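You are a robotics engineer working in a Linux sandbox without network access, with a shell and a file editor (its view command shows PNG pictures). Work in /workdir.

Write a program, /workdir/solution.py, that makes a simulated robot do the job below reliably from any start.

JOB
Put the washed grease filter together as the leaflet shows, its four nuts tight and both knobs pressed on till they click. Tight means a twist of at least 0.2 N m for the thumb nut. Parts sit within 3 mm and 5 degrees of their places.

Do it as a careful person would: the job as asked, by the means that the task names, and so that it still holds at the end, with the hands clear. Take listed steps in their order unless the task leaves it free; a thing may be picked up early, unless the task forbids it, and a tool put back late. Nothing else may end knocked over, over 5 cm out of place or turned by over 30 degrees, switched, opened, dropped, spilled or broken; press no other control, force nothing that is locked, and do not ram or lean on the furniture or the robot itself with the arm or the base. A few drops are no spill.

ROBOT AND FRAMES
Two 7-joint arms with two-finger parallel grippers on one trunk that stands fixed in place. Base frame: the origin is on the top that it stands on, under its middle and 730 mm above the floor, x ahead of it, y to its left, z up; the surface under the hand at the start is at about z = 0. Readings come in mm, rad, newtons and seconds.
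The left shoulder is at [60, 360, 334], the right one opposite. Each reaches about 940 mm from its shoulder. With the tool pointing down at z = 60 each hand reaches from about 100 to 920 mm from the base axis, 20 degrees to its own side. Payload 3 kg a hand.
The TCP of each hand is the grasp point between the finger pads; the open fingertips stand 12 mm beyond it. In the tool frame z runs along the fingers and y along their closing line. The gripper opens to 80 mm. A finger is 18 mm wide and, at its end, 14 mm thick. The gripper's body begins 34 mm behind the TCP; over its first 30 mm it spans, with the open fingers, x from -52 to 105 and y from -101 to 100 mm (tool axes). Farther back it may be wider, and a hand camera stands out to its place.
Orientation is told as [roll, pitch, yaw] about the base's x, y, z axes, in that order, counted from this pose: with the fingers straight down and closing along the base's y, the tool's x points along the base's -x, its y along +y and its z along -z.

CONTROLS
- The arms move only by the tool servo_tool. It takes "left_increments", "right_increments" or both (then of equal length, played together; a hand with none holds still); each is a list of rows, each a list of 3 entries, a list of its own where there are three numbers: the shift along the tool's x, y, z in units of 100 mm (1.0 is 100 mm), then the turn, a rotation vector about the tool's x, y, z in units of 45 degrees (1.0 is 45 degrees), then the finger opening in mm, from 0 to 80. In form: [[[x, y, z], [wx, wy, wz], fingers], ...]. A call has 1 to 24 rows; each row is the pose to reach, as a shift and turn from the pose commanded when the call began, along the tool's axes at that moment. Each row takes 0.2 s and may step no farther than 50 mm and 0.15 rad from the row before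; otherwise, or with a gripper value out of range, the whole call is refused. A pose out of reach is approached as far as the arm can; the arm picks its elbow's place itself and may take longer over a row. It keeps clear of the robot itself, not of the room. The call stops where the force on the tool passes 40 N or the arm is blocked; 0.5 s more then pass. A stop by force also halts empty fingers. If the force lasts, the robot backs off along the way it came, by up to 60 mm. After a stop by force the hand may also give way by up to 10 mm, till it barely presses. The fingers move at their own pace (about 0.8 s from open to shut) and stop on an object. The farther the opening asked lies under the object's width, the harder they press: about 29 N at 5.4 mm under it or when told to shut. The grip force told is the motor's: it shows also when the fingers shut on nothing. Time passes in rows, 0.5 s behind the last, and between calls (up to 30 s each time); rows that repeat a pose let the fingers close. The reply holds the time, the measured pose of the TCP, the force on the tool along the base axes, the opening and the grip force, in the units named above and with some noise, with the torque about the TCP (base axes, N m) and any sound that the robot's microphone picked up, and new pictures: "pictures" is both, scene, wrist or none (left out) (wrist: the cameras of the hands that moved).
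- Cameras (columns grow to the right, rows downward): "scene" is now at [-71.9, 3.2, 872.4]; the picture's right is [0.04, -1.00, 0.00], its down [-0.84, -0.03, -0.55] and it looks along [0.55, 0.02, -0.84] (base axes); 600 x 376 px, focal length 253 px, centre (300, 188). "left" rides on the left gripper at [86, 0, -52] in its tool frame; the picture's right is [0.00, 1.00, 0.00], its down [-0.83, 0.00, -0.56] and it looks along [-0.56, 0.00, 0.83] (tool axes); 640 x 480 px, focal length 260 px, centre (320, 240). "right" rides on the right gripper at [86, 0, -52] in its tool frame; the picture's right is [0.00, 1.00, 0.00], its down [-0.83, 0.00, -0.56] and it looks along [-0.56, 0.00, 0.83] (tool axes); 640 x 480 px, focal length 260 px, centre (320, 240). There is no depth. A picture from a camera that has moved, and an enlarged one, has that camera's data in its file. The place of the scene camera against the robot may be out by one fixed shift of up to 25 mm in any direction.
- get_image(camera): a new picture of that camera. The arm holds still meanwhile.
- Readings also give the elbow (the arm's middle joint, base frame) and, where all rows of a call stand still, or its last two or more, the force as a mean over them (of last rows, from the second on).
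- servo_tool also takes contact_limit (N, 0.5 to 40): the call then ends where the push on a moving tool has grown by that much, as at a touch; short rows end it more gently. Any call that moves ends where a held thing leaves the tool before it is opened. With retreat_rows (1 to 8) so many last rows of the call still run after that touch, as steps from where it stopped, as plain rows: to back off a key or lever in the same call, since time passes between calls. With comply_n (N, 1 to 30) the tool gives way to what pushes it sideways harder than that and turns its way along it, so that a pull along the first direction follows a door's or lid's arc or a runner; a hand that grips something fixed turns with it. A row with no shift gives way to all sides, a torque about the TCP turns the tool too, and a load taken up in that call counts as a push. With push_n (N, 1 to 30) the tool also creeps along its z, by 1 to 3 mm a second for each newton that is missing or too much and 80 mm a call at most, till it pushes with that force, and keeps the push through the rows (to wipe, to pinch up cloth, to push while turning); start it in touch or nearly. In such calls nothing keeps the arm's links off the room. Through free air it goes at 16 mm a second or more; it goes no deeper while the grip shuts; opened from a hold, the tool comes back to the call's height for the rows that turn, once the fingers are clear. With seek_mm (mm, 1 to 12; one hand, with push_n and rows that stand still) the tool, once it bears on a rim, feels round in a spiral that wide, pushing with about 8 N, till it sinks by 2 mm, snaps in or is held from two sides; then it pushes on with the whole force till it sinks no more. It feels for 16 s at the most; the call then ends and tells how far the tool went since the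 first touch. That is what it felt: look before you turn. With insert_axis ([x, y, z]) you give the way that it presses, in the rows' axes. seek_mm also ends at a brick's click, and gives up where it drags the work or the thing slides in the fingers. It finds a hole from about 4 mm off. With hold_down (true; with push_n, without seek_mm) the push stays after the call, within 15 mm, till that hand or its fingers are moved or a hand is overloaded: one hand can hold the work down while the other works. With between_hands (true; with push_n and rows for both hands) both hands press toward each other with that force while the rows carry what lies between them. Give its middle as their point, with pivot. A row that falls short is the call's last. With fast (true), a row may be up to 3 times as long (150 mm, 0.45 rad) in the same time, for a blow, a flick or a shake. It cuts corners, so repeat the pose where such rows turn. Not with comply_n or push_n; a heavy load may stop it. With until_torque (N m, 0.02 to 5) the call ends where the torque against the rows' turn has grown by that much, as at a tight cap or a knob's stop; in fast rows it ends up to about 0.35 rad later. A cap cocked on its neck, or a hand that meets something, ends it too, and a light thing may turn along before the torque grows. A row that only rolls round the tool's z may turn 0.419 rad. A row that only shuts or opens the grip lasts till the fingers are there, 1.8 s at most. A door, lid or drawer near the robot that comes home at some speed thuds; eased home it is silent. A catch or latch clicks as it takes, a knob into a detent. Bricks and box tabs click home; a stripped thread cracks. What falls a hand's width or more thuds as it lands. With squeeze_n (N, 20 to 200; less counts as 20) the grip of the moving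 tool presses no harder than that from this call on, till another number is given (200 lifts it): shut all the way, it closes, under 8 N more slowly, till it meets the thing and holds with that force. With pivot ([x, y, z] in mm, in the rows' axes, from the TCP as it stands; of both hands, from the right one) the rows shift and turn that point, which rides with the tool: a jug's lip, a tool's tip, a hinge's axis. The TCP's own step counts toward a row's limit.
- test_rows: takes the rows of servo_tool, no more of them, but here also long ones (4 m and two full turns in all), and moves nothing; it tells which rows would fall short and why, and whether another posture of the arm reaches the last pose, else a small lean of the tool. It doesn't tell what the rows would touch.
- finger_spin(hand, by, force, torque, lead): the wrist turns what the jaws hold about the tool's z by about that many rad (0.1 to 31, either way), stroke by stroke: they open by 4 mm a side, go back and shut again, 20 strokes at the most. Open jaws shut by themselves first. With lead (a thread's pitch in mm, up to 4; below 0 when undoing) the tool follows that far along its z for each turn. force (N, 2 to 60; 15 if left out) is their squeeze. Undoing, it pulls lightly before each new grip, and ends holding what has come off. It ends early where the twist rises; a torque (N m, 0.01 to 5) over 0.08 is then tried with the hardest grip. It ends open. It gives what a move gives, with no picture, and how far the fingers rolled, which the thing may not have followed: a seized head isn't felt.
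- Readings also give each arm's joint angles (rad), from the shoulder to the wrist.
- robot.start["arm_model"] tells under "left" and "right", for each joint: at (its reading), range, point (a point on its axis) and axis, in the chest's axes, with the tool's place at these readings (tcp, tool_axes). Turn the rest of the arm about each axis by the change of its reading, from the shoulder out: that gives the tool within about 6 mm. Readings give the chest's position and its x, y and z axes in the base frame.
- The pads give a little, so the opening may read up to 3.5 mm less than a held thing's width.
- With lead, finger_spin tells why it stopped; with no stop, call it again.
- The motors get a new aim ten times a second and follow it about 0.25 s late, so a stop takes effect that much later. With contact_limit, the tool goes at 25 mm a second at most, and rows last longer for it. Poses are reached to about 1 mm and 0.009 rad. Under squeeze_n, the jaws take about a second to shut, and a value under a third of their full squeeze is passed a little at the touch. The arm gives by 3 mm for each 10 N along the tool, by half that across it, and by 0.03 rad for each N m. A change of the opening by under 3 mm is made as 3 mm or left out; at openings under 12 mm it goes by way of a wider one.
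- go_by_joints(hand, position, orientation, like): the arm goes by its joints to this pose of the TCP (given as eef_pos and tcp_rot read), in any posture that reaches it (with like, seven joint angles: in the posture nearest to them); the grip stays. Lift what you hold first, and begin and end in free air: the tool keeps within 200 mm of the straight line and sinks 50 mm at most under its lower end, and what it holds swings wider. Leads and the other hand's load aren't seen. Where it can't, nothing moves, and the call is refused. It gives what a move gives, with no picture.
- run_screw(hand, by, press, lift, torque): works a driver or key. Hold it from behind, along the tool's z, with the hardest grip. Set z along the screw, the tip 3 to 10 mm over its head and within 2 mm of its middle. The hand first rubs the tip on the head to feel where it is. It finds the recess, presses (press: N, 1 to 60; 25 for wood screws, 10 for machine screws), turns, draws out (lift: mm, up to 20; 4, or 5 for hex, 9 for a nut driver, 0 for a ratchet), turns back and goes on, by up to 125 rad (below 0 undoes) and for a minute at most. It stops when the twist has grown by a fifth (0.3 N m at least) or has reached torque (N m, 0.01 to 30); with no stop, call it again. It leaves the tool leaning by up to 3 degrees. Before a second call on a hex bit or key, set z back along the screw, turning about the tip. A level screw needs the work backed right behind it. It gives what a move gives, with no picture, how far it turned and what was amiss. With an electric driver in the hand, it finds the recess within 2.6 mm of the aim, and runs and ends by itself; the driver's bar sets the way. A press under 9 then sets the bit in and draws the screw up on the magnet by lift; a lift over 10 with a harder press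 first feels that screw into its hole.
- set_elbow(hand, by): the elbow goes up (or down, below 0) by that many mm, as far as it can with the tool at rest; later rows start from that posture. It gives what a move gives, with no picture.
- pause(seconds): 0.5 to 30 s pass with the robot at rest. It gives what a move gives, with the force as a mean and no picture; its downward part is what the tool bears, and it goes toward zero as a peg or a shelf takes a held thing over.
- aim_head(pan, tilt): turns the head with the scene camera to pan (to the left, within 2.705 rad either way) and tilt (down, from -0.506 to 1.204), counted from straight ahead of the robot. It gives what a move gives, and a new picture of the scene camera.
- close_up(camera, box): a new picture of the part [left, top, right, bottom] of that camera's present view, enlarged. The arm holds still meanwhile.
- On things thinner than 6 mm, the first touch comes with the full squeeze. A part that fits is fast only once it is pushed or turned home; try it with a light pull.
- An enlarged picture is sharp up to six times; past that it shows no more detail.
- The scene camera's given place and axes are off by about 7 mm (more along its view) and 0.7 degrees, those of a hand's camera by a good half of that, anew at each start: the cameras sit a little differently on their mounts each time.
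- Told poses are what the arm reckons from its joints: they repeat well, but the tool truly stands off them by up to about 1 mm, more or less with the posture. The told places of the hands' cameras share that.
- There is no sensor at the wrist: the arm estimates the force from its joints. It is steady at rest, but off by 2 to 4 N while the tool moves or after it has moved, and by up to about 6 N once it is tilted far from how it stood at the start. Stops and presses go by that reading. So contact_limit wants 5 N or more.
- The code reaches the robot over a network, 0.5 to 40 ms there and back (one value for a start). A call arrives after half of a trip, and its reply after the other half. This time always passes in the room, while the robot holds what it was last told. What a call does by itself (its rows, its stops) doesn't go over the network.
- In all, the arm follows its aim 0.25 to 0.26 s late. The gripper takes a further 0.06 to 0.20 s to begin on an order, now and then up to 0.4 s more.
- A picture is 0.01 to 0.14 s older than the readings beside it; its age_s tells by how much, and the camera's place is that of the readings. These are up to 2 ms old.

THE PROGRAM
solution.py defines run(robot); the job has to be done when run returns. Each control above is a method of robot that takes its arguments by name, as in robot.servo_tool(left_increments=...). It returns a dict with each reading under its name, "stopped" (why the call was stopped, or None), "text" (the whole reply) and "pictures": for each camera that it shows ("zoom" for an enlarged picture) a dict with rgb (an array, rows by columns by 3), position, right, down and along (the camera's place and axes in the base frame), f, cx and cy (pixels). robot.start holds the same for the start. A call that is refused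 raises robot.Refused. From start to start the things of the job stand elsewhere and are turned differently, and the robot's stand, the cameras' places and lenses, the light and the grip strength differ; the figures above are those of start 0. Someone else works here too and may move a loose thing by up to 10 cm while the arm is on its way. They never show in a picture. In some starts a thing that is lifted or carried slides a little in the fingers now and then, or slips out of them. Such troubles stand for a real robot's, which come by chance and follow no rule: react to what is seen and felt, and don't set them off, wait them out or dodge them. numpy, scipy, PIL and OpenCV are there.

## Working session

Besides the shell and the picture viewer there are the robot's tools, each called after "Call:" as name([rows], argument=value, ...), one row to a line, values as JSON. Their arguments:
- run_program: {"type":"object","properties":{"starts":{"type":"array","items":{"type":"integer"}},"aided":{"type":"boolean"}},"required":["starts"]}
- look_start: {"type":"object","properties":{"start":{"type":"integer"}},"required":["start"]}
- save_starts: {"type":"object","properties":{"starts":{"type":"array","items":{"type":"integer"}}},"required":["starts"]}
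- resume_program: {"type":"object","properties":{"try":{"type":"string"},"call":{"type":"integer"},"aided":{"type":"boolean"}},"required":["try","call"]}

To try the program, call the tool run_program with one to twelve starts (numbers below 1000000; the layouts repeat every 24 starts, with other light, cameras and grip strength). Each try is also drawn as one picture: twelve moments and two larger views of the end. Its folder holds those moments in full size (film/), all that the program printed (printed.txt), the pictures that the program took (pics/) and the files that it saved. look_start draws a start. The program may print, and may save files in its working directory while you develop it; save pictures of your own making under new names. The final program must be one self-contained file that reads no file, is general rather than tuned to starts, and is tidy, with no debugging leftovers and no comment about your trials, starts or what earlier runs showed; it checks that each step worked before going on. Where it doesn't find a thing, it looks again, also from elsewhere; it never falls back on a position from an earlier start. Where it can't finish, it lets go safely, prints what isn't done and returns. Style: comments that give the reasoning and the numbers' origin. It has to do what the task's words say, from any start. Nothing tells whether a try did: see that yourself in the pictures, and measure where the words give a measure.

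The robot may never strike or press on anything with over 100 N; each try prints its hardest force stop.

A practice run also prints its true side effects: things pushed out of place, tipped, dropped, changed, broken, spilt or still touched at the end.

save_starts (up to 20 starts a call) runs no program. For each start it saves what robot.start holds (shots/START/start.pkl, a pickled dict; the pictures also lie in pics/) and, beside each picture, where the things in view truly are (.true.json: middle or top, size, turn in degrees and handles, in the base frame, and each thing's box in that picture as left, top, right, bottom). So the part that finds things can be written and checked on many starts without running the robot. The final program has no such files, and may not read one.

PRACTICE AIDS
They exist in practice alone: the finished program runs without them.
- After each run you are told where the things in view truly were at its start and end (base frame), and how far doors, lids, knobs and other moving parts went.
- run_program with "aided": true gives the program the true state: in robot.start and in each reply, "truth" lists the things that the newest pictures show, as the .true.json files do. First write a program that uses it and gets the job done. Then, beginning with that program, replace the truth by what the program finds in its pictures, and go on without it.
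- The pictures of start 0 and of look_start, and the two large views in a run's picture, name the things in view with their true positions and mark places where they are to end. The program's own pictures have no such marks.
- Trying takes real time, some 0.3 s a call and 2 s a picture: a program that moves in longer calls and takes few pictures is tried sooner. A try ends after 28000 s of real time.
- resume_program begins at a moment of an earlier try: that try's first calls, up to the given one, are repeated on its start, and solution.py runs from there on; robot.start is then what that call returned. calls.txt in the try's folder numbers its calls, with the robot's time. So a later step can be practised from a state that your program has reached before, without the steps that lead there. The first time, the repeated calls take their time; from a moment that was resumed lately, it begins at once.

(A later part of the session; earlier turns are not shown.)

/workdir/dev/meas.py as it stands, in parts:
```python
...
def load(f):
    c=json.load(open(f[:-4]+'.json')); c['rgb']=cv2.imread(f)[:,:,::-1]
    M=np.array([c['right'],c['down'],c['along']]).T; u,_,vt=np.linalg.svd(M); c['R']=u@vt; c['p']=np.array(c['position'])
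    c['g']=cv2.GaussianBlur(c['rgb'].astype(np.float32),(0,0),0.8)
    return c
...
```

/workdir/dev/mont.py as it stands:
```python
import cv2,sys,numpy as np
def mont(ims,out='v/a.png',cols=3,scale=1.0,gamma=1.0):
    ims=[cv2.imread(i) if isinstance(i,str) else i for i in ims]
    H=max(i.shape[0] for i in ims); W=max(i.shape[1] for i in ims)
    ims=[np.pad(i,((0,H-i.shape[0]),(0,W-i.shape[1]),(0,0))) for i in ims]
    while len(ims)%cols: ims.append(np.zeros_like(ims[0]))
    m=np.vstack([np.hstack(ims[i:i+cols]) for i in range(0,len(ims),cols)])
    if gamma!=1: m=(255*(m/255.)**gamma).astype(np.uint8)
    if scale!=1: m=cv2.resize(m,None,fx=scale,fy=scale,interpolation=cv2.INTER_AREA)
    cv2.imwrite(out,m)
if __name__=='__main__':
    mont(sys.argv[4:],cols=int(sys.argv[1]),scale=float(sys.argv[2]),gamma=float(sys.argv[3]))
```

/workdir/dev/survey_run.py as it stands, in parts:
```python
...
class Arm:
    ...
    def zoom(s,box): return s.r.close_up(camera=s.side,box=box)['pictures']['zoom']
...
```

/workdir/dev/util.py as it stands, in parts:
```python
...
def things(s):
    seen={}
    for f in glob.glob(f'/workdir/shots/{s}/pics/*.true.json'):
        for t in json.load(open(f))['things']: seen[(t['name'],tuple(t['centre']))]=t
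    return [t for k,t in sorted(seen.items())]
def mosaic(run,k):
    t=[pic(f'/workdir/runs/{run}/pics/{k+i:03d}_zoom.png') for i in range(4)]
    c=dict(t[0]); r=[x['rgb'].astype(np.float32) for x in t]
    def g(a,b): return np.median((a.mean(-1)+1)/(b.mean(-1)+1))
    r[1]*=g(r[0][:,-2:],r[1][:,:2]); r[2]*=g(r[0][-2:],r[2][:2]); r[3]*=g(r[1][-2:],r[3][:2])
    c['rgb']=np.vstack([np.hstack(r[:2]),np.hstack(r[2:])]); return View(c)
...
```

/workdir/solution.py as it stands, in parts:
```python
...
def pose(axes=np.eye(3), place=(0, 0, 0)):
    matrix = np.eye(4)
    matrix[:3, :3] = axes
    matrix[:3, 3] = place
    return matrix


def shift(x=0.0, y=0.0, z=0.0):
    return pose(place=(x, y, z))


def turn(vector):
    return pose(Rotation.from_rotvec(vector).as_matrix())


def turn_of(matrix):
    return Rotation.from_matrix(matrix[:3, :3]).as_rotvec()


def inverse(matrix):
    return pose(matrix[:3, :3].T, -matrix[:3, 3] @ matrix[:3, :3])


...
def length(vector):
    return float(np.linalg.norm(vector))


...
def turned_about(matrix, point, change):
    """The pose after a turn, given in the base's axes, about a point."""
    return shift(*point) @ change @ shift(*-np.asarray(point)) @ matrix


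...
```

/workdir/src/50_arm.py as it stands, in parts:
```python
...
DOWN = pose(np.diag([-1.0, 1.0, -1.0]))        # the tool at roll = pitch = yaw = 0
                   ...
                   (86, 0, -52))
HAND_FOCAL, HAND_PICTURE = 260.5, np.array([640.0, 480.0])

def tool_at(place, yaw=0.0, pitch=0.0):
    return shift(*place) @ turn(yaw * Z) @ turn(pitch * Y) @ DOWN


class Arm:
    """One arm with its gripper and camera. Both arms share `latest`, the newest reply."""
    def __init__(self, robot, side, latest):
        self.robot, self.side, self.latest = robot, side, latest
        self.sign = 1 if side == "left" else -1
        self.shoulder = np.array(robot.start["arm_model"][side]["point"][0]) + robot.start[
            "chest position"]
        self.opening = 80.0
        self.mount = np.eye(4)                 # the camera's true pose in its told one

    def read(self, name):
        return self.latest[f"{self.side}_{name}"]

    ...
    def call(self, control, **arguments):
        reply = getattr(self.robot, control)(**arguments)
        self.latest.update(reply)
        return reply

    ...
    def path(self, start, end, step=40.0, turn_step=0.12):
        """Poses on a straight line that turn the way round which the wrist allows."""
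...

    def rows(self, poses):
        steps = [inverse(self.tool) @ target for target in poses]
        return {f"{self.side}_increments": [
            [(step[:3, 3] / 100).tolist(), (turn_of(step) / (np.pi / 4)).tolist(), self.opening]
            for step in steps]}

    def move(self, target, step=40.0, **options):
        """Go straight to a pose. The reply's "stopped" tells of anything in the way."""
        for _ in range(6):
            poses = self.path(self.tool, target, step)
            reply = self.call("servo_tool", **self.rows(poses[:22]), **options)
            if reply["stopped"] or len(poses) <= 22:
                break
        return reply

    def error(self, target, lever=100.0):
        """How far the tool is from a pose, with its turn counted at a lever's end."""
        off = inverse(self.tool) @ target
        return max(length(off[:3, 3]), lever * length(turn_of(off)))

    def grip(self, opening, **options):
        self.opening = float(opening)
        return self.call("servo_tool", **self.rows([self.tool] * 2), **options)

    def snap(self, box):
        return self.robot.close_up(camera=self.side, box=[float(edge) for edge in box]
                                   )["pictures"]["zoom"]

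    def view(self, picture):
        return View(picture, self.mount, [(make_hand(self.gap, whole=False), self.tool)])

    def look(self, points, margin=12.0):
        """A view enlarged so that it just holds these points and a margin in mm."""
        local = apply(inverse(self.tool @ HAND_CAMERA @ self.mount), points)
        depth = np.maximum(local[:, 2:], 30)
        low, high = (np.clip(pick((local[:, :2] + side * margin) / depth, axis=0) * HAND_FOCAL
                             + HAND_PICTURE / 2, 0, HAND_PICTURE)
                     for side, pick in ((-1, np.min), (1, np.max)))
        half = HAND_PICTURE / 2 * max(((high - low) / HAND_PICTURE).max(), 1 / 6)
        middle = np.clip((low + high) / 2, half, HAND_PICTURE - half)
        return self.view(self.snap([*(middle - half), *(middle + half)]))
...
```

View /workdir/start0/pics/000_scene.png

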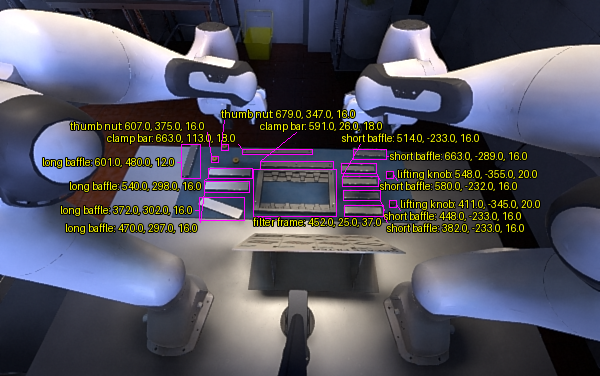

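```bash
cd /workdir && cat dev/t1.py dev/t2.py dev/survey_run.py; cd dev; python3 -c "
from util import *
for s in [0,8]:
    for t in things(s): print(s,t['name'],t['centre'],t['size'],t.get('yaw'),t.get('tilt'))
"; ls ../runs/008_start0 ../runs/008_start0/pics; ls ../shots/0/pics
```

```text
from util import *
for s in range(12):
    th=things(s)
    for k,sh,nm in((3,SHORT,'short baffle'),(7,LONG,'long baffle'),(3,BAR,'clamp bar'),(3,FRAME,'filter frame'),(3,KNOB,'lifting knob'),(7,NUT,'thumb nut')):
        v=mosaic(f'008_start{s}',k); t=time.time()
        if sh in ROUND: c=[shift(*p) for p in find_blobs(v,sh,22)]
        elif sh is FRAME: c=find_oblongs(v,(304,190),40,[40])
        elif sh is BAR: c=find_oblongs(v,(304,24),17,[17])
        else: c=find_oblongs(v,sh.size[:2],24,[10,24])
        ranks=[]
        for x in th:
            if x['name']==nm:
                d=[length(p[:2,3]-x['centre'][:2]) for p in c]; i=[j for j,q in enumerate(d) if q<16]
                ranks.append(i[0] if i else -1)
        print(s,nm,len(c),sorted(ranks),round(time.time()-t,1),end=' | ')
    print()
from util import *
import pickle
ims=[];out={}
for s in range(12):
    th=things(s); vs=[mosaic(f'008_start{s}',k) for k in(3,7)]
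    t=time.time(); f=[find_frame(v) for v in vs]; t1=time.time()
    print(s,[x['centre'] for x in th if 'frame' in x['name']],[(x.middle,round(x.support,2)) if x else None for x in f],round(t1-t,1))
    o=vs if abs(f[0].middle[1]+330)<abs(f[0].middle[1]-230) else vs[::-1]
    l=find_leaflet(o); print('   leaflet',l and (l.middle,round(heading(l.place[:3,0]),2),round(l.support,2)),round(time.time()-t1,1))
    ims.append(np.hstack([draw(v,[(LEAFLET,l.place)] if l else [])[:300,a:a+800] for v,a in zip(vs,(480,0))]))
    out[s]=([x and x.place for x in f],l and l.place)
pickle.dump(out,open('fl.pkl','wb'))
mont(ims,out='../v/a.png',cols=2,scale=.55)
import numpy as np, cv2, time
from scipy.spatial.transform import Rotation as Rot
R0=np.diag([-1.,1.,-1.])
def rot(rpy): return Rot.from_euler('xyz',rpy).as_matrix()@R0
class Arm:
    def __init__(s,robot,side,st):
        s.r=robot; s.side=side; s.st=st; s.grip=80.
    @property
    def p(s): return np.array(s.st['r'][s.side+'_eef_pos'],float)
    @property
    def R(s): return rot(s.st['r'][s.side+'_tcp_rot'])
    def move(s,p=None,rpy=None,grip=None,step=45.,R=None,hold=0,**kw):
        p=s.p if p is None else np.array(p,float)
        if R is None: R=s.R if rpy is None else rot(rpy)
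        if grip is not None: s.grip=grip
        while True:
            d=s.R.T@(p-s.p); w=Rot.from_matrix(s.R.T@R).as_rotvec()
            n=int(max(1,np.ceil(np.linalg.norm(d)/step),np.ceil(np.linalg.norm(w)/0.14)))
            m=min(n,24-hold)
            rows=[[list(d*k/n/100),list(w*k/n/(np.pi/4)),float(s.grip)] for k in range(1,m+1)]
            rows+= [rows[-1]]*hold
            r=s.r.servo_tool(**{s.side+'_increments':rows},**kw); s.st['r']=r
            if m==n or r['stopped']: return r
    def zoom(s,box): return s.r.close_up(camera=s.side,box=box)['pictures']['zoom']
    def look(s,P,half,pics=1):
        c=s.campose()
        d=np.array(P,float)-c[0]; z=d@c[3]; u=320+260.5*(d@c[1])/z; v=240+260.5*(d@c[2])/z
        w=max(53.4,260.5*half/z); h=w*.75
        u=np.clip(u,w,640-w); v=np.clip(v,h,480-h)
        return s.zoom([float(u-w),float(v-h),float(u+w),float(v+h)])
    def campose(s):
        R=s.R
        return s.p+R@[86,0,-52],R@[0,1,0],R@[-.827,0,-.562],R@[-.562,0,.827]
    def aim(s,P,dist,elev,yaw,**kw):
        # camera looks at P from distance, elev = angle from the vertical
        R=rot([0,np.radians(34.2-elev),yaw])
        al=R@[-.562,0,.827]
        return s.move(np.array(P)-al*dist-R@[86,0,-52],R=R,**kw)
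def run(robot):
    st={'r':robot.start}
    L=Arm(robot,'left',st); Rr=Arm(robot,'right',st)
    Rr.move([480,-330,410],[0,0.3,0],grip=0)
    L.move([480,230,410],[0,0.3,0],grip=0)
    for A in (Rr,L):
        for b in ([0,0,320,240],[320,0,640,240],[0,240,320,480],[320,240,640,480]): A.zoom(b)
0 clamp bar [591.0, 26.0, 18.0] [304.0, 24.0, 19.0] 90.0 0
0 clamp bar [663.0, 113.0, 18.0] [304.0, 24.0, 19.0] -88.0 0
0 filter frame [452.0, 25.0, 37.0] [304.0, 190.0, 58.0] 90.0 0
0 lifting knob [411.0, -345.0, 20.0] [27.0, 27.0, 24.0] -18.0 0
0 lifting knob [548.0, -355.0, 20.0] [27.0, 27.0, 24.0] 1.0 0
0 long baffle [372.0, 302.0, 16.0] [36.0, 170.0, 16.0] 161.0 0
0 long baffle [470.0, 297.0, 16.0] [36.0, 170.0, 16.0] -180.0 0
0 long baffle [540.0, 298.0, 16.0] [36.0, 170.0, 16.0] -180.0 0
0 long baffle [601.0, 480.0, 12.0] [36.0, 170.0, 16.0] -89.0 14
0 short baffle [382.0, -233.0, 16.0] [36.0, 140.0, 16.0] -180.0 0
0 short baffle [448.0, -233.0, 16.0] [36.0, 140.0, 16.0] -180.0 0
0 short baffle [514.0, -233.0, 16.0] [36.0, 140.0, 16.0] -180.0 0
0 short baffle [580.0, -232.0, 16.0] [36.0, 140.0, 16.0] -180.0 0
0 short baffle [663.0, -289.0, 16.0] [36.0, 140.0, 16.0] -2.0 0
0 thumb nut [607.0, 375.0, 16.0] [25.0, 25.0, 16.0] -173.0 0
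0 thumb nut [679.0, 347.0, 16.0] [25.0, 25.0, 16.0] -130.0 0
8 clamp bar [574.0, -87.0, 18.0] [304.0, 24.0, 19.0] 90.0 0
8 clamp bar [630.0, -87.0, 18.0] [304.0, 24.0, 19.0] 90.0 0
8 filter frame [435.0, -87.0, 37.0] [304.0, 190.0, 58.0] 90.0 0
8 lifting knob [266.0, -386.0, 12.0] [27.0, 27.0, 24.0] 167.0 180
8 lifting knob [388.0, -488.0, 20.0] [27.0, 27.0, 24.0] -37.0 0
8 long baffle [384.0, 184.0, 16.0] [36.0, 170.0, 16.0] -180.0 0
8 long baffle [454.0, 185.0, 16.0] [36.0, 170.0, 16.0] -180.0 0
8 long baffle [524.0, 185.0, 16.0] [36.0, 170.0, 16.0] -180.0 0
8 long baffle [594.0, 185.0, 16.0] [36.0, 170.0, 16.0] -180.0 0
8 short baffle [364.0, -346.0, 16.0] [36.0, 140.0, 16.0] -180.0 0
8 short baffle [430.0, -345.0, 16.0] [36.0, 140.0, 16.0] -180.0 0
8 short baffle [531.0, -359.0, 16.0] [36.0, 140.0, 16.0] -177.0 0
8 short baffle [577.0, -516.0, 16.0] [36.0, 140.0, 16.0] -171.0 0
8 short baffle [628.0, -345.0, 16.0] [36.0, 140.0, 16.0] -180.0 0
8 thumb nut [514.0, 388.0, 13.0] [25.0, 25.0, 16.0] -175.0 90
8 thumb nut [677.0, 199.0, 12.0] [25.0, 25.0, 16.0] -5.0 51
../runs/008_start0:
calls.txt
film
film.png
pics
printed.txt
solution.py

../runs/008_start0/pics:
000_left.json
000_left.png
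000_right.json
000_right.png
000_scene.json
000_scene.png
003_zoom.json
003_zoom.png
004_zoom.json
004_zoom.png
005_zoom.json
005_zoom.png
006_zoom.json
006_zoom.png
007_zoom.json
007_zoom.png
008_zoom.json
008_zoom.png
009_zoom.json
009_zoom.png
010_zoom.json
010_zoom.png
000_left.json
000_left.png
000_left.true.json
000_right.json
000_right.png
000_right.true.json
000_scene.json
000_scene.png
000_scene.true.json
```

```bash
cd /workdir/dev && python3 -c "
from util import *
ims=[np.clip(mosaic(f'008_start{s}',k).rgb[:,:,::-1],0,255).astype(np.uint8) for s in (8,6) for k in (3,7)]
mont(ims,out='../v/a.png',cols=2,scale=.7)
for s in range(12):
    for t in things(s):
        if t.get('tilt') or t['centre'][2]<15 or ('baffle' in t['name'] and (t['centre'][2]!=16)): print(s,t['name'],t['centre'],t.get('yaw'),t.get('tilt'))
"
```

```text
0 long baffle [601.0, 480.0, 12.0] -89.0 14
3 thumb nut [367.0, 280.0, 13.0] 4.0 90
6 long baffle [370.0, 470.0, 15.0] 74.0 10
7 long baffle [339.0, 478.0, 16.0] -133.0 5
7 short baffle [595.0, -441.0, 15.0] 105.0 12
8 lifting knob [266.0, -386.0, 12.0] 167.0 180
8 thumb nut [514.0, 388.0, 13.0] -175.0 90
8 thumb nut [677.0, 199.0, 12.0] -5.0 51
9 long baffle [344.0, 479.0, 12.0] 3.0 14
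10 lifting knob [520.0, -504.0, 12.0] -135.0 180
10 thumb nut [681.0, 232.0, 13.0] 92.0 90
11 long baffle [333.0, 304.0, 12.0] -175.0 14
11 long baffle [374.0, 476.0, 12.0] -88.0 14
11 short baffle [332.0, -315.0, 16.0] -50.0 7
```

View /workdir/v/a.png

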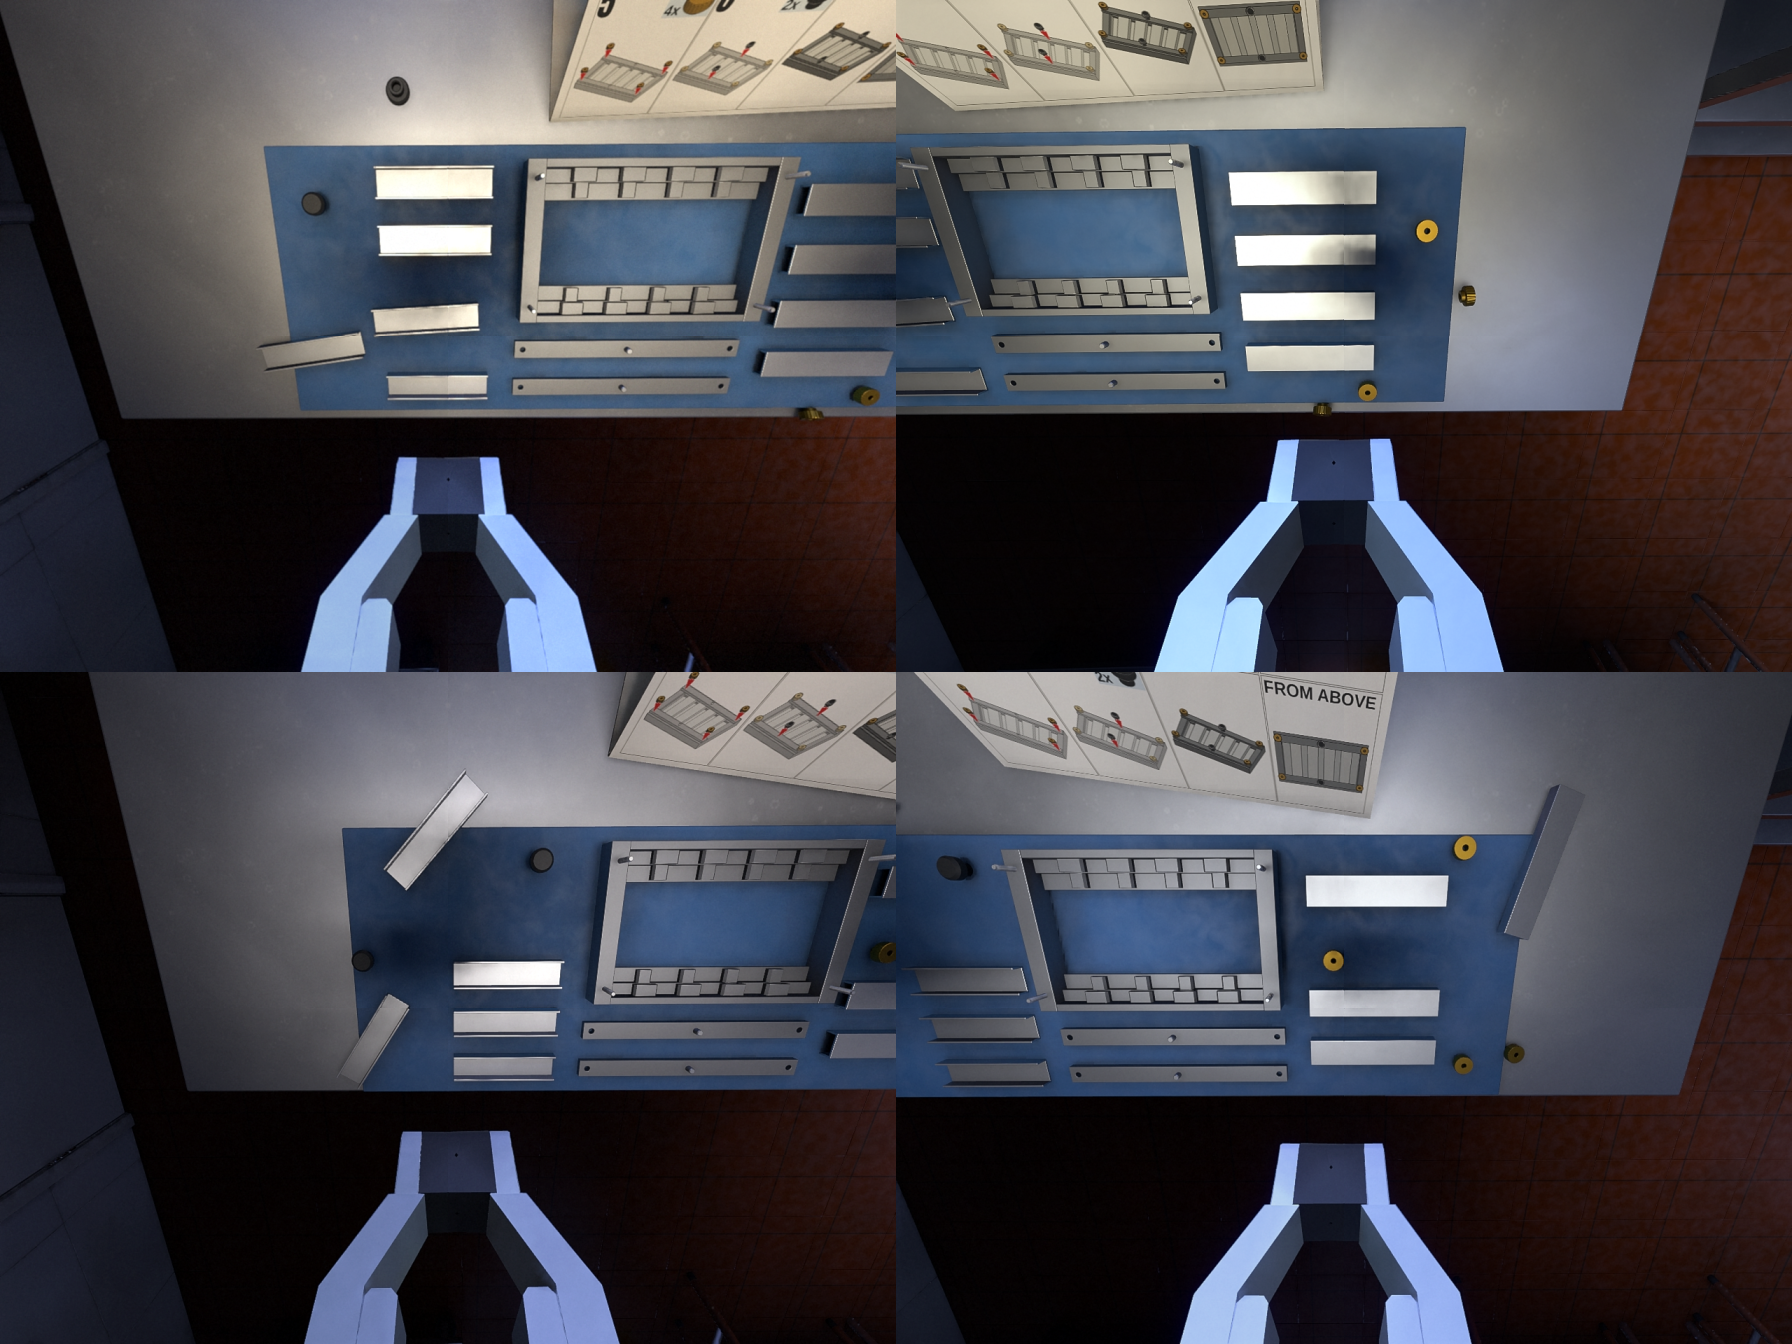

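```bash
cd /workdir/dev && python3 -c "
from util import *
ims=[cv2.imread(f'../shots/{s}/pics/000_{h}.png')[240:] for s in (0,3,27,32) for h in ('left','right')]
mont(ims,out='../v/a.png',cols=2,scale=1.4,gamma=.8)
"; cat ../shots/0/pics/000_left.json; python3 -c "
import pickle,glob
for s in (0,1,2,24,25):
    d=pickle.load(open(f'/workdir/shots/{s}/start.pkl','rb')); print(s,[(k,v['f'],v['cx'],v['cy']) for k,v in d['pictures'].items()],d['left_finger_gap'],d['left_eef_pos'],d['right_eef_pos'],d['chest position'])
print(d.keys()); print(d['arm_model']['left'])"
```

```text
{"position": [471.7, 215.7, 339.4], "right": [-0.0019, 1.0, -0.0013], "down": [0.8259, 0.0023, 0.5638], "along": [0.5638, 0.0, -0.8259], "f": 260.5, "cx": 320.0, "cy": 240.0, "age_s": 0.044}0 [('scene', 252.6, 300.0, 188.0), ('right', 260.5, 320.0, 240.0), ('left', 260.5, 320.0, 240.0)] 79.9 [558.2, 215.7, 288.0] [484.0, -210.0, 332.0] [0.2, 0.1, 334.0]
1 [('scene', 244.7, 300.0, 188.0), ('right', 260.5, 320.0, 240.0), ('left', 260.5, 320.0, 240.0)] 80.1 [568.5, 304.5, 257.5] [481.5, -187.4, 303.3] [-0.1, 0.0, 333.9]
2 [('scene', 300.4, 300.0, 188.0), ('right', 260.5, 320.0, 240.0), ('left', 260.5, 320.0, 240.0)] 80.0 [567.3, 289.4, 348.0] [665.9, -205.0, 285.2] [-0.0, 0.1, 333.9]
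24 [('scene', 280.0, 300.0, 188.0), ('right', 260.5, 320.0, 240.0), ('left', 260.5, 320.0, 240.0)] 80.1 [464.3, 249.6, 350.5] [536.4, -202.9, 319.4] [-0.0, -0.1, 334.1]
25 [('scene', 226.7, 300.0, 188.0), ('right', 260.5, 320.0, 240.0), ('left', 260.5, 320.0, 240.0)] 80.0 [528.2, 256.9, 359.9] [601.8, -243.1, 332.8] [-0.1, -0.0, 334.2]
dict_keys(['stopped', 'text', 'time_s', 'left_eef_pos', 'left_tcp_rot', 'left_wrist_force', 'left_torque', 'left_finger_gap', 'left_grasp_force', 'left_joint angles', 'left_elbow', 'right_eef_pos', 'right_tcp_rot', 'right_wrist_force', 'right_torque', 'right_finger_gap', 'right_grasp_force', 'right_joint angles', 'right_elbow', 'chest position', 'chest axes', 'head pan, tilt', 'pictures', 'arm_model'])
{'at': [0.09425, -0.22602, 0.11519, 2.24729, 0.02897, 1.11945, 0.19443], 'range': [[-2.86234, 2.86234], [-1.72788, 1.72788], [-2.86234, 2.86234], [0.10472, 3.03687], [-2.86234, 2.86234], [-0.57596, 3.12414], [-3.64774, 2.07694]], 'point': [[60.0, 360.0, 0.0], [60.0, 360.0, 0.0], [-10.5, 366.7, 308.0], [68.1, 349.7, 326.4], [442.0, 273.8, 232.9], [442.0, 273.8, 232.9], [528.3, 256.8, 125.9]], 'axis': [[0.0, 0.0, -1.0], [0.0942, 0.9956, 0.0], [0.2231, -0.0211, -0.9746], [0.2051, 0.9784, 0.0258], [-0.8828, 0.1735, 0.4365], [0.1928, 0.9812, -0.0003], [0.0005, 0.0002, 1.0]], 'slides': [False, False, False, False, False, False, False], 'tcp': [528.2, 256.8, 25.9], 'tool_axes': [[-1.0, -0.0005, 0.0005], [-0.0005, 1.0, -0.0002], [-0.0005, -0.0002, -1.0]]}
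```

View /workdir/v/a.png

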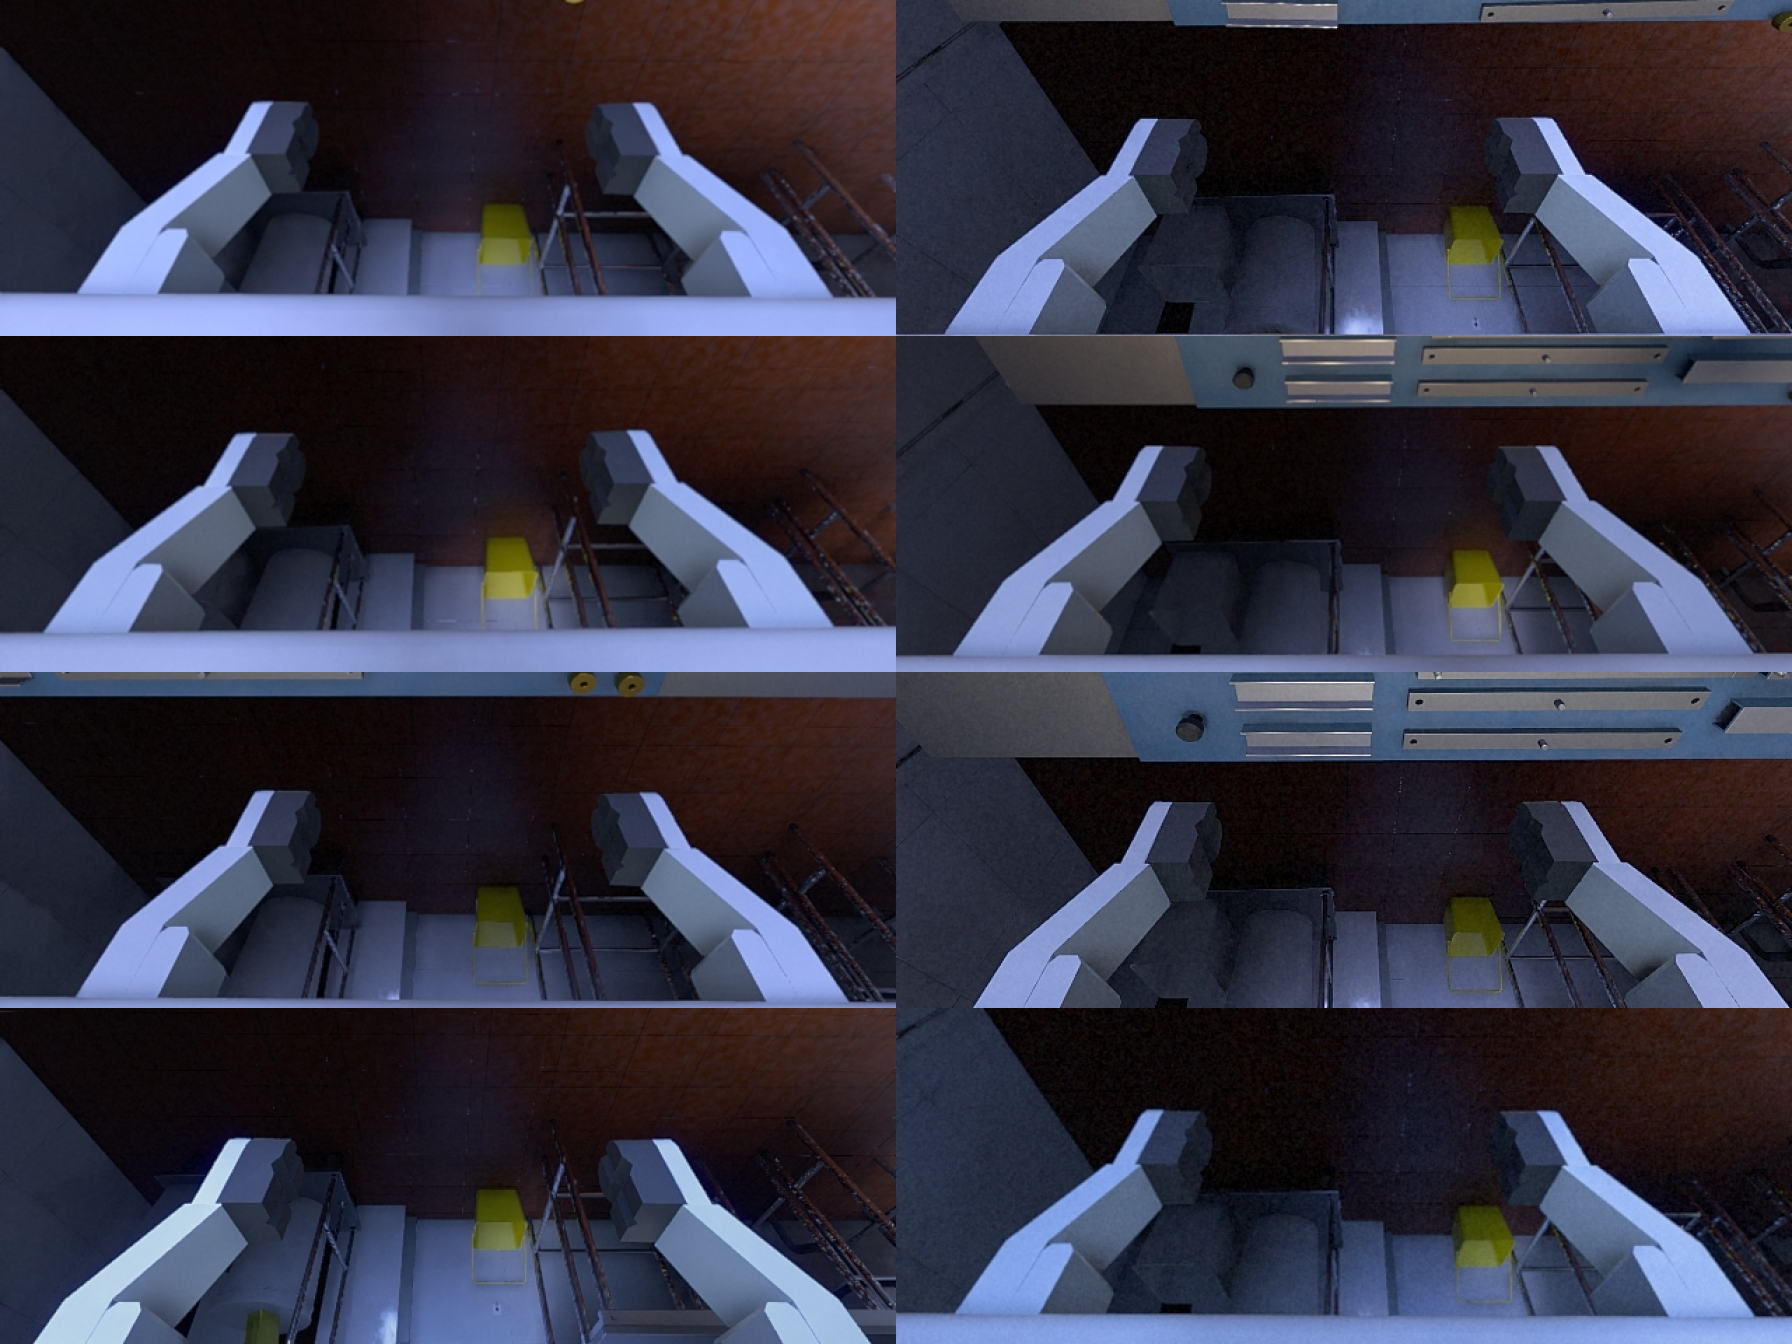

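```bash
cd /workdir && python3 - <<'E'
s=open('src/50_arm.py').read()
a=s.index('    def rows(self, poses):'); b=s.index('    def snap(self, box):')
s=s[:a]+'''    def rows(self, poses):
        steps = [inverse(self.aim) @ target for target in poses]
        return {f"{self.side}_increments": [
            [(step[:3, 3] / 100).tolist(), (turn_of(step) / (np.pi / 4)).tolist(), self.opening]
            for step in steps]}

    def follow(self, poses, **options):
        """Play some poses. Rows count from the pose last commanded, so that is kept track of;
        after a stop or a push only the measured pose tells where it is."""
        reply = self.call("servo_tool", **self.rows(poses), **options)
        self.aim = poses[-1]
        if reply["stopped"] or self.error(self.aim) > 2.5:
            self.aim = self.tool
        return reply

    def move(self, target, step=40.0, **options):
        """Go straight to a pose. The reply's "stopped" tells of anything in the way."""
        for _ in range(6):
            poses = self.path(self.aim, target, step)
            reply = self.follow(poses[:22], **options)
            if reply["stopped"] or len(poses) <= 22:
                break
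        return reply

    def move_by(self, vector, step=40.0, **options):
        return self.move(shift(*vector) @ self.aim, step, **options)

    def settle(self, target):
        """Come as close to a pose as the motors can. They take their aim in whole steps of
        1 mm and half a degree along and about the base's axes, so only such steps are asked."""
        for _ in range(3):
            tool = self.tool
            steps = np.round(0.9 * np.r_[target[:3, 3] - tool[:3, 3],
                                         turn_of(target @ inverse(tool)) / TURN_STEP])
            if not steps.any():
                break
            self.move(shift(*steps[:3])
                      @ turned_about(self.aim, self.aim[:3, 3], turn(steps[3:] * TURN_STEP)))

    def error(self, target, lever=100.0):
        """How far the tool is from a pose, with its turn counted at a lever's end."""
        off = inverse(self.tool) @ target
        return max(length(off[:3, 3]), lever * length(turn_of(off)))

    def grip(self, opening, **options):
        self.opening = float(opening)
        return self.follow([self.aim] * 2, **options)

'''+s[b:]
s=s.replace("        self.opening = 80.0\n","        self.aim, self.opening = self.tool, 80.0\n")
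s=s.replace("HAND_FOCAL, HAND_PICTURE","TURN_STEP = np.radians(0.5)\nHAND_FOCAL, HAND_PICTURE",1)
open('src/50_arm.py','w').write(s)
E
cat > dev/exp3.py <<'E'
def run(robot):
    latest=dict(robot.start); L=Arm(robot,'left',latest); R=Arm(robot,'right',latest)
    np.set_printoptions(precision=2,suppress=True)
    R.move(tool_at((480,-330,410),0,.3)); L.move(tool_at((480,330,410),0,.3))
    for A in (R,L):
        for o in (80,40,0):
            A.grip(o); print(A.side,o,A.gap)
            A.snap([0,0,640,480]) if 0 else None
            A.snap([40,240,360,480]); A.snap([280,240,600,480])
    # side view of the left hand
    L.grip(80); L.move(tool_at((520,120,200),0,0))
    R.move(shift(520,-200,330)@turn(np.pi/2*Z)@turn(-0.9*Y)@DOWN); print(R.tool, L.tool)
    R.snap([160,60,480,300]); R.snap([0,0,640,480])
    R.move(tool_at((480,-330,410),0,.3))
    # lean probes on the bare table left of the mat
    L.grip(30)
    for pitch in (0,-0.5,-0.75,-0.9,-1.05,-1.2,0.3,0.45,0.6,0.75):
        L.move(tool_at((420,560,110),0.0,pitch))
        r=L.move(tool_at((420,560,0),0.0,pitch),contact_limit=8)
        print(pitch,r['stopped'],L.tool[:3,3],L.read('tcp_rot'),L.read('wrist_force'))
        L.move_by((0,0,110-L.aim[2,3]))
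    print(r['text'])
E
cat src/*.py dev/exp3.py > solution.py
```

```text
(no output)
```

Call:
run_program(starts=[8])

```text
start 8: the program ran to its end; ended at 91 s after 57 calls; force stops 2, the hardest at 40 N; side effects: none; picture: runs/012_start8/film.png
truly, at the start (base frame, mm): filter frame middle [435.0, -87.0, 37.0], turned 90.0 degrees; short baffle middle [628.0, -345.0, 16.0], turned -180.0 degrees; short baffle middle [577.0, -516.0, 16.0], turned -171.0 degrees; short baffle middle [531.0, -359.0, 16.0], turned -177.0 degrees; short baffle middle [430.0, -345.0, 16.0], turned -180.0 degrees; short baffle middle [364.0, -346.0, 16.0], turned -180.0 degrees; long baffle middle [594.0, 185.0, 16.0], turned -180.0 degrees; long baffle middle [524.0, 185.0, 16.0], turned -180.0 degrees; long baffle middle [454.0, 185.0, 16.0], turned -180.0 degrees; long baffle middle [384.0, 184.0, 16.0], turned -180.0 degrees; clamp bar middle [630.0, -87.0, 18.0], turned 90.0 degrees; clamp bar middle [574.0, -87.0, 18.0], turned 90.0 degrees; lifting knob middle [388.0, -488.0, 20.0], turned -37.0 degrees; lifting knob middle [266.0, -386.0, 12.0], turned 167.0 degrees; thumb nut middle [677.0, 199.0, 12.0], turned -5.0 degrees; thumb nut middle [514.0, 388.0, 13.0], turned -175.0 degrees
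truly, at the end (base frame, mm): filter frame middle [435.0, -87.0, 37.0], turned 90.0 degrees; short baffle middle [628.0, -345.0, 16.0], turned -180.0 degrees; short baffle middle [577.0, -516.0, 16.0], turned -171.0 degrees; short baffle middle [531.0, -359.0, 16.0], turned -177.0 degrees; short baffle middle [430.0, -345.0, 16.0], turned -180.0 degrees; short baffle middle [364.0, -346.0, 16.0], turned -180.0 degrees; long baffle middle [594.0, 185.0, 16.0], turned -180.0 degrees; long baffle middle [524.0, 185.0, 16.0], turned -180.0 degrees; long baffle middle [454.0, 185.0, 16.0], turned -180.0 degrees; long baffle middle [384.0, 184.0, 16.0], turned -180.0 degrees; clamp bar middle [630.0, -87.0, 18.0], turned 90.0 degrees; clamp bar middle [574.0, -87.0, 18.0], turned 90.0 degrees; lifting knob middle [388.0, -488.0, 20.0], turned -37.0 degrees; lifting knob middle [266.0, -386.0, 12.0], turned 167.0 degrees; thumb nut middle [677.0, 199.0, 12.0], turned -5.0 degrees; thumb nut middle [514.0, 388.0, 13.0], turned -175.0 degrees
h as was asked; the commanded pose now lies on the row's line, as far along as the tool got [420.1 560.2  44.7] [-0.001, -0.902, -0.005] [-0.4, -2.7, 1.7]
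-1.05 stopped in row 2 (left hand): the force on the tool changed by as much as was asked; the commanded pose now lies on the row's line, as far along as the tool got [420.3 560.3  59.6] [-0.003, -1.044, 0.005] [1.5, -4.9, 0.3]
-1.2 stopped in row 2 (left hand): the force on the tool changed by as much as was asked; the commanded pose now lies on the row's line, as far along as the tool got [419.5 558.9  77.4] [0.003, -1.206, 0.0] [-1.3, -2.6, 0.5]
0.3 stopped in row 3 (left hand): the force on the tool changed by as much as was asked; the commanded pose now lies on the row's line, as far along as the tool got [420.5 560.   14.3] [0.004, 0.298, -0.004] [-0.7, -0.1, 1.0]
0.45 stopped in row 3 (left hand): the force on the tool changed by as much as was asked; the commanded pose now lies on the row's line, as far along as the tool got [420.  560.5  14.8] [0.0, 0.447, 0.005] [-1.3, -1.3, 1.8]
0.6 stopped in row 3 (left hand): the force on the tool changed by as much as was asked; the commanded pose now lies on the row's line, as far along as the tool got [420.  559.9  15.1] [-0.002, 0.601, -0.004] [2.4, -0.2, 3.4]
0.75 stopped in row 3 (left hand): the force on the tool changed by as much as was asked; the commanded pose now lies on the row's line, as far along as the tool got [420.  559.8  15.2] [0.002, 0.751, -0.002] [0.1, 1.2, 0.7]
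time_s: 90.3
left_eef_pos: [420.0, 559.8, 15.2]
left_tcp_rot: [0.002, 0.751, -0.002]
left_wrist_force: [0.1, 1.2, 0.7]
left_torque: [-0.18, 0.11, 0.01]
left_finger_gap: 29.9
left_grasp_force: 0.1
left_joint angles: [-0.042, 0.642, -0.342, 2.138, -0.073, 1.094, -0.339]
left_elbow: [310.0, 397.9, 540.1]
right_eef_pos: [480.1, -329.8, 410.3]
right_tcp_rot: [0.002, 0.299, 0.0]
right_wrist_force: [0.1, 0.7, 0.0]
right_torque: [-0.02, -0.01, -0.25]
right_finger_gap: 0.0
right_grasp_force: 24.0
right_joint angles: [-0.002, -0.237, 0.058, 2.087, 0.03, 1.59, 0.049]
right_elbow: [66.1, -354.9, 660.9]
left joints allow a turn about the tool's z of: [4.014, -3.142]
chest position: [0.1, -0.2, 333.8]
chest axes: [[1.0, 0.0, 0.0], [0.0, 1.0, 0.0], [0.0, 0.0, 1.0]]
head pan, tilt: [-0.063, 1.026]
stops so far: 2, the hardest at 40 N
stopped in row 3 (left hand): the force on the tool changed by as much as was asked; the commanded pose now lies on the row's line, as far along as the tool got
```

```bash
cd /workdir && cut -c1-330 runs/012_start8/printed.txt | head -26 | sed 's/the force on the tool changed by as much as was asked; the commanded pose now lies on the row.s line, as far along as the tool got//'; ls runs/012_start8/pics | grep png | tr '\n' ' '; P=runs/012_start8/pics; python3 dev/mont.py 2 1 0.8 $P/*zoom.png >/dev/null; python3 - <<'E'
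import glob,sys
sys.path.insert(0,'/workdir/dev')
from mont import mont
f=sorted(glob.glob('/workdir/runs/012_start8/pics/*zoom.png')); print(f)
mont(f[:6],cols=2,scale=1.3,gamma=.8,out='/workdir/v/a.png'); mont(f[12:],cols=2,scale=1.3,gamma=.8,out='/workdir/v/b.png')
E
```

```text
right 80 80.0
right 40 40.0
right 0 0.0
left 80 80.0
left 40 40.0
left 0 0.0
[[   0.     -1.     -0.    520.  ]
 [  -0.62   -0.      0.78 -199.4 ]
 [  -0.78    0.     -0.62  329.4 ]
 [   0.      0.      0.      1.  ]] [[ -1.   -0.   -0.  519.8]
 [ -0.    1.    0.  120.3]
 [  0.    0.   -1.  200.4]
 [  0.    0.    0.    1. ]]
0 stopped in row 3 (left hand): the force on the tool passed its limit at 40 N (the readings are from after the stop); the commanded pose is now the measured one [420.4 559.1  12.3] [0.0, 0.002, 0.002] [-1.1, 0.2, 2.8]
-0.5 stopped in row 3 (left hand): the force on the tool passed its limit at 40 N (the readings are from after the stop); the commanded pose is now the measured one [420.  559.8  15. ] [-0.001, -0.494, 0.002] [0.0, -3.1, 0.0]
-0.75 stopped in row 3 (left hand):  [419.6 560.4  29. ] [-0.002, -0.745, 0.004] [0.0, -3.8, 5.9]
-0.9 stopped in row 2 (left hand):  [420.1 560.2  44.7] [-0.001, -0.902, -0.005] [-0.4, -2.7, 1.7]
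-1.05 stopped in row 2 (left hand):  [420.3 560.3  59.6] [-0.003, -1.044, 0.005] [1.5, -4.9, 0.3]
-1.2 stopped in row 2 (left hand):  [419.5 558.9  77.4] [0.003, -1.206, 0.0] [-1.3, -2.6, 0.5]
0.3 stopped in row 3 (left hand):  [420.5 560.   14.3] [0.004, 0.298, -0.004] [-0.7, -0.1, 1.0]
0.45 stopped in row 3 (left hand):  [420.  560.5  14.8] [0.0, 0.447, 0.005] [-1.3, -1.3, 1.8]
0.6 stopped in row 3 (left hand):  [420.  559.9  15.1] [-0.002, 0.601, -0.004] [2.4, -0.2, 3.4]
0.75 stopped in row 3 (left hand):  [420.  559.8  15.2] [0.002, 0.751, -0.002] [0.1, 1.2, 0.7]
time_s: 90.3
left_eef_pos: [420.0, 559.8, 15.2]
left_tcp_rot: [0.002, 0.751, -0.002]
000_left.png 000_right.png 000_scene.png 004_zoom.png 005_zoom.png 008_zoom.png 009_zoom.png 011_zoom.png 012_zoom.png 014_zoom.png 015_zoom.png 017_zoom.png 018_zoom.png 021_zoom.png 022_zoom.png 027_zoom.png 028_zoom.png ['/workdir/runs/012_start8/pics/004_zoom.png', '/workdir/runs/012_start8/pics/005_zoom.png', '/workdir/runs/012_start8/pics/008_zoom.png', '/workdir/runs/012_start8/pics/009_zoom.png', '/workdir/runs/012_start8/pics/011_zoom.png', '/workdir/runs/012_start8/pics/012_zoom.png', '/workdir/runs/012_start8/pics/014_zoom.png', '/workdir/runs/012_start8/pics/015_zoom.png', '/workdir/runs/012_start8/pics/017_zoom.png', '/workdir/runs/012_start8/pics/018_zoom.png', '/workdir/runs/012_start8/pics/021_zoom.png', '/workdir/runs/012_start8/pics/022_zoom.png', '/workdir/runs/012_start8/pics/027_zoom.png', '/workdir/runs/012_start8/pics/028_zoom.png']
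```

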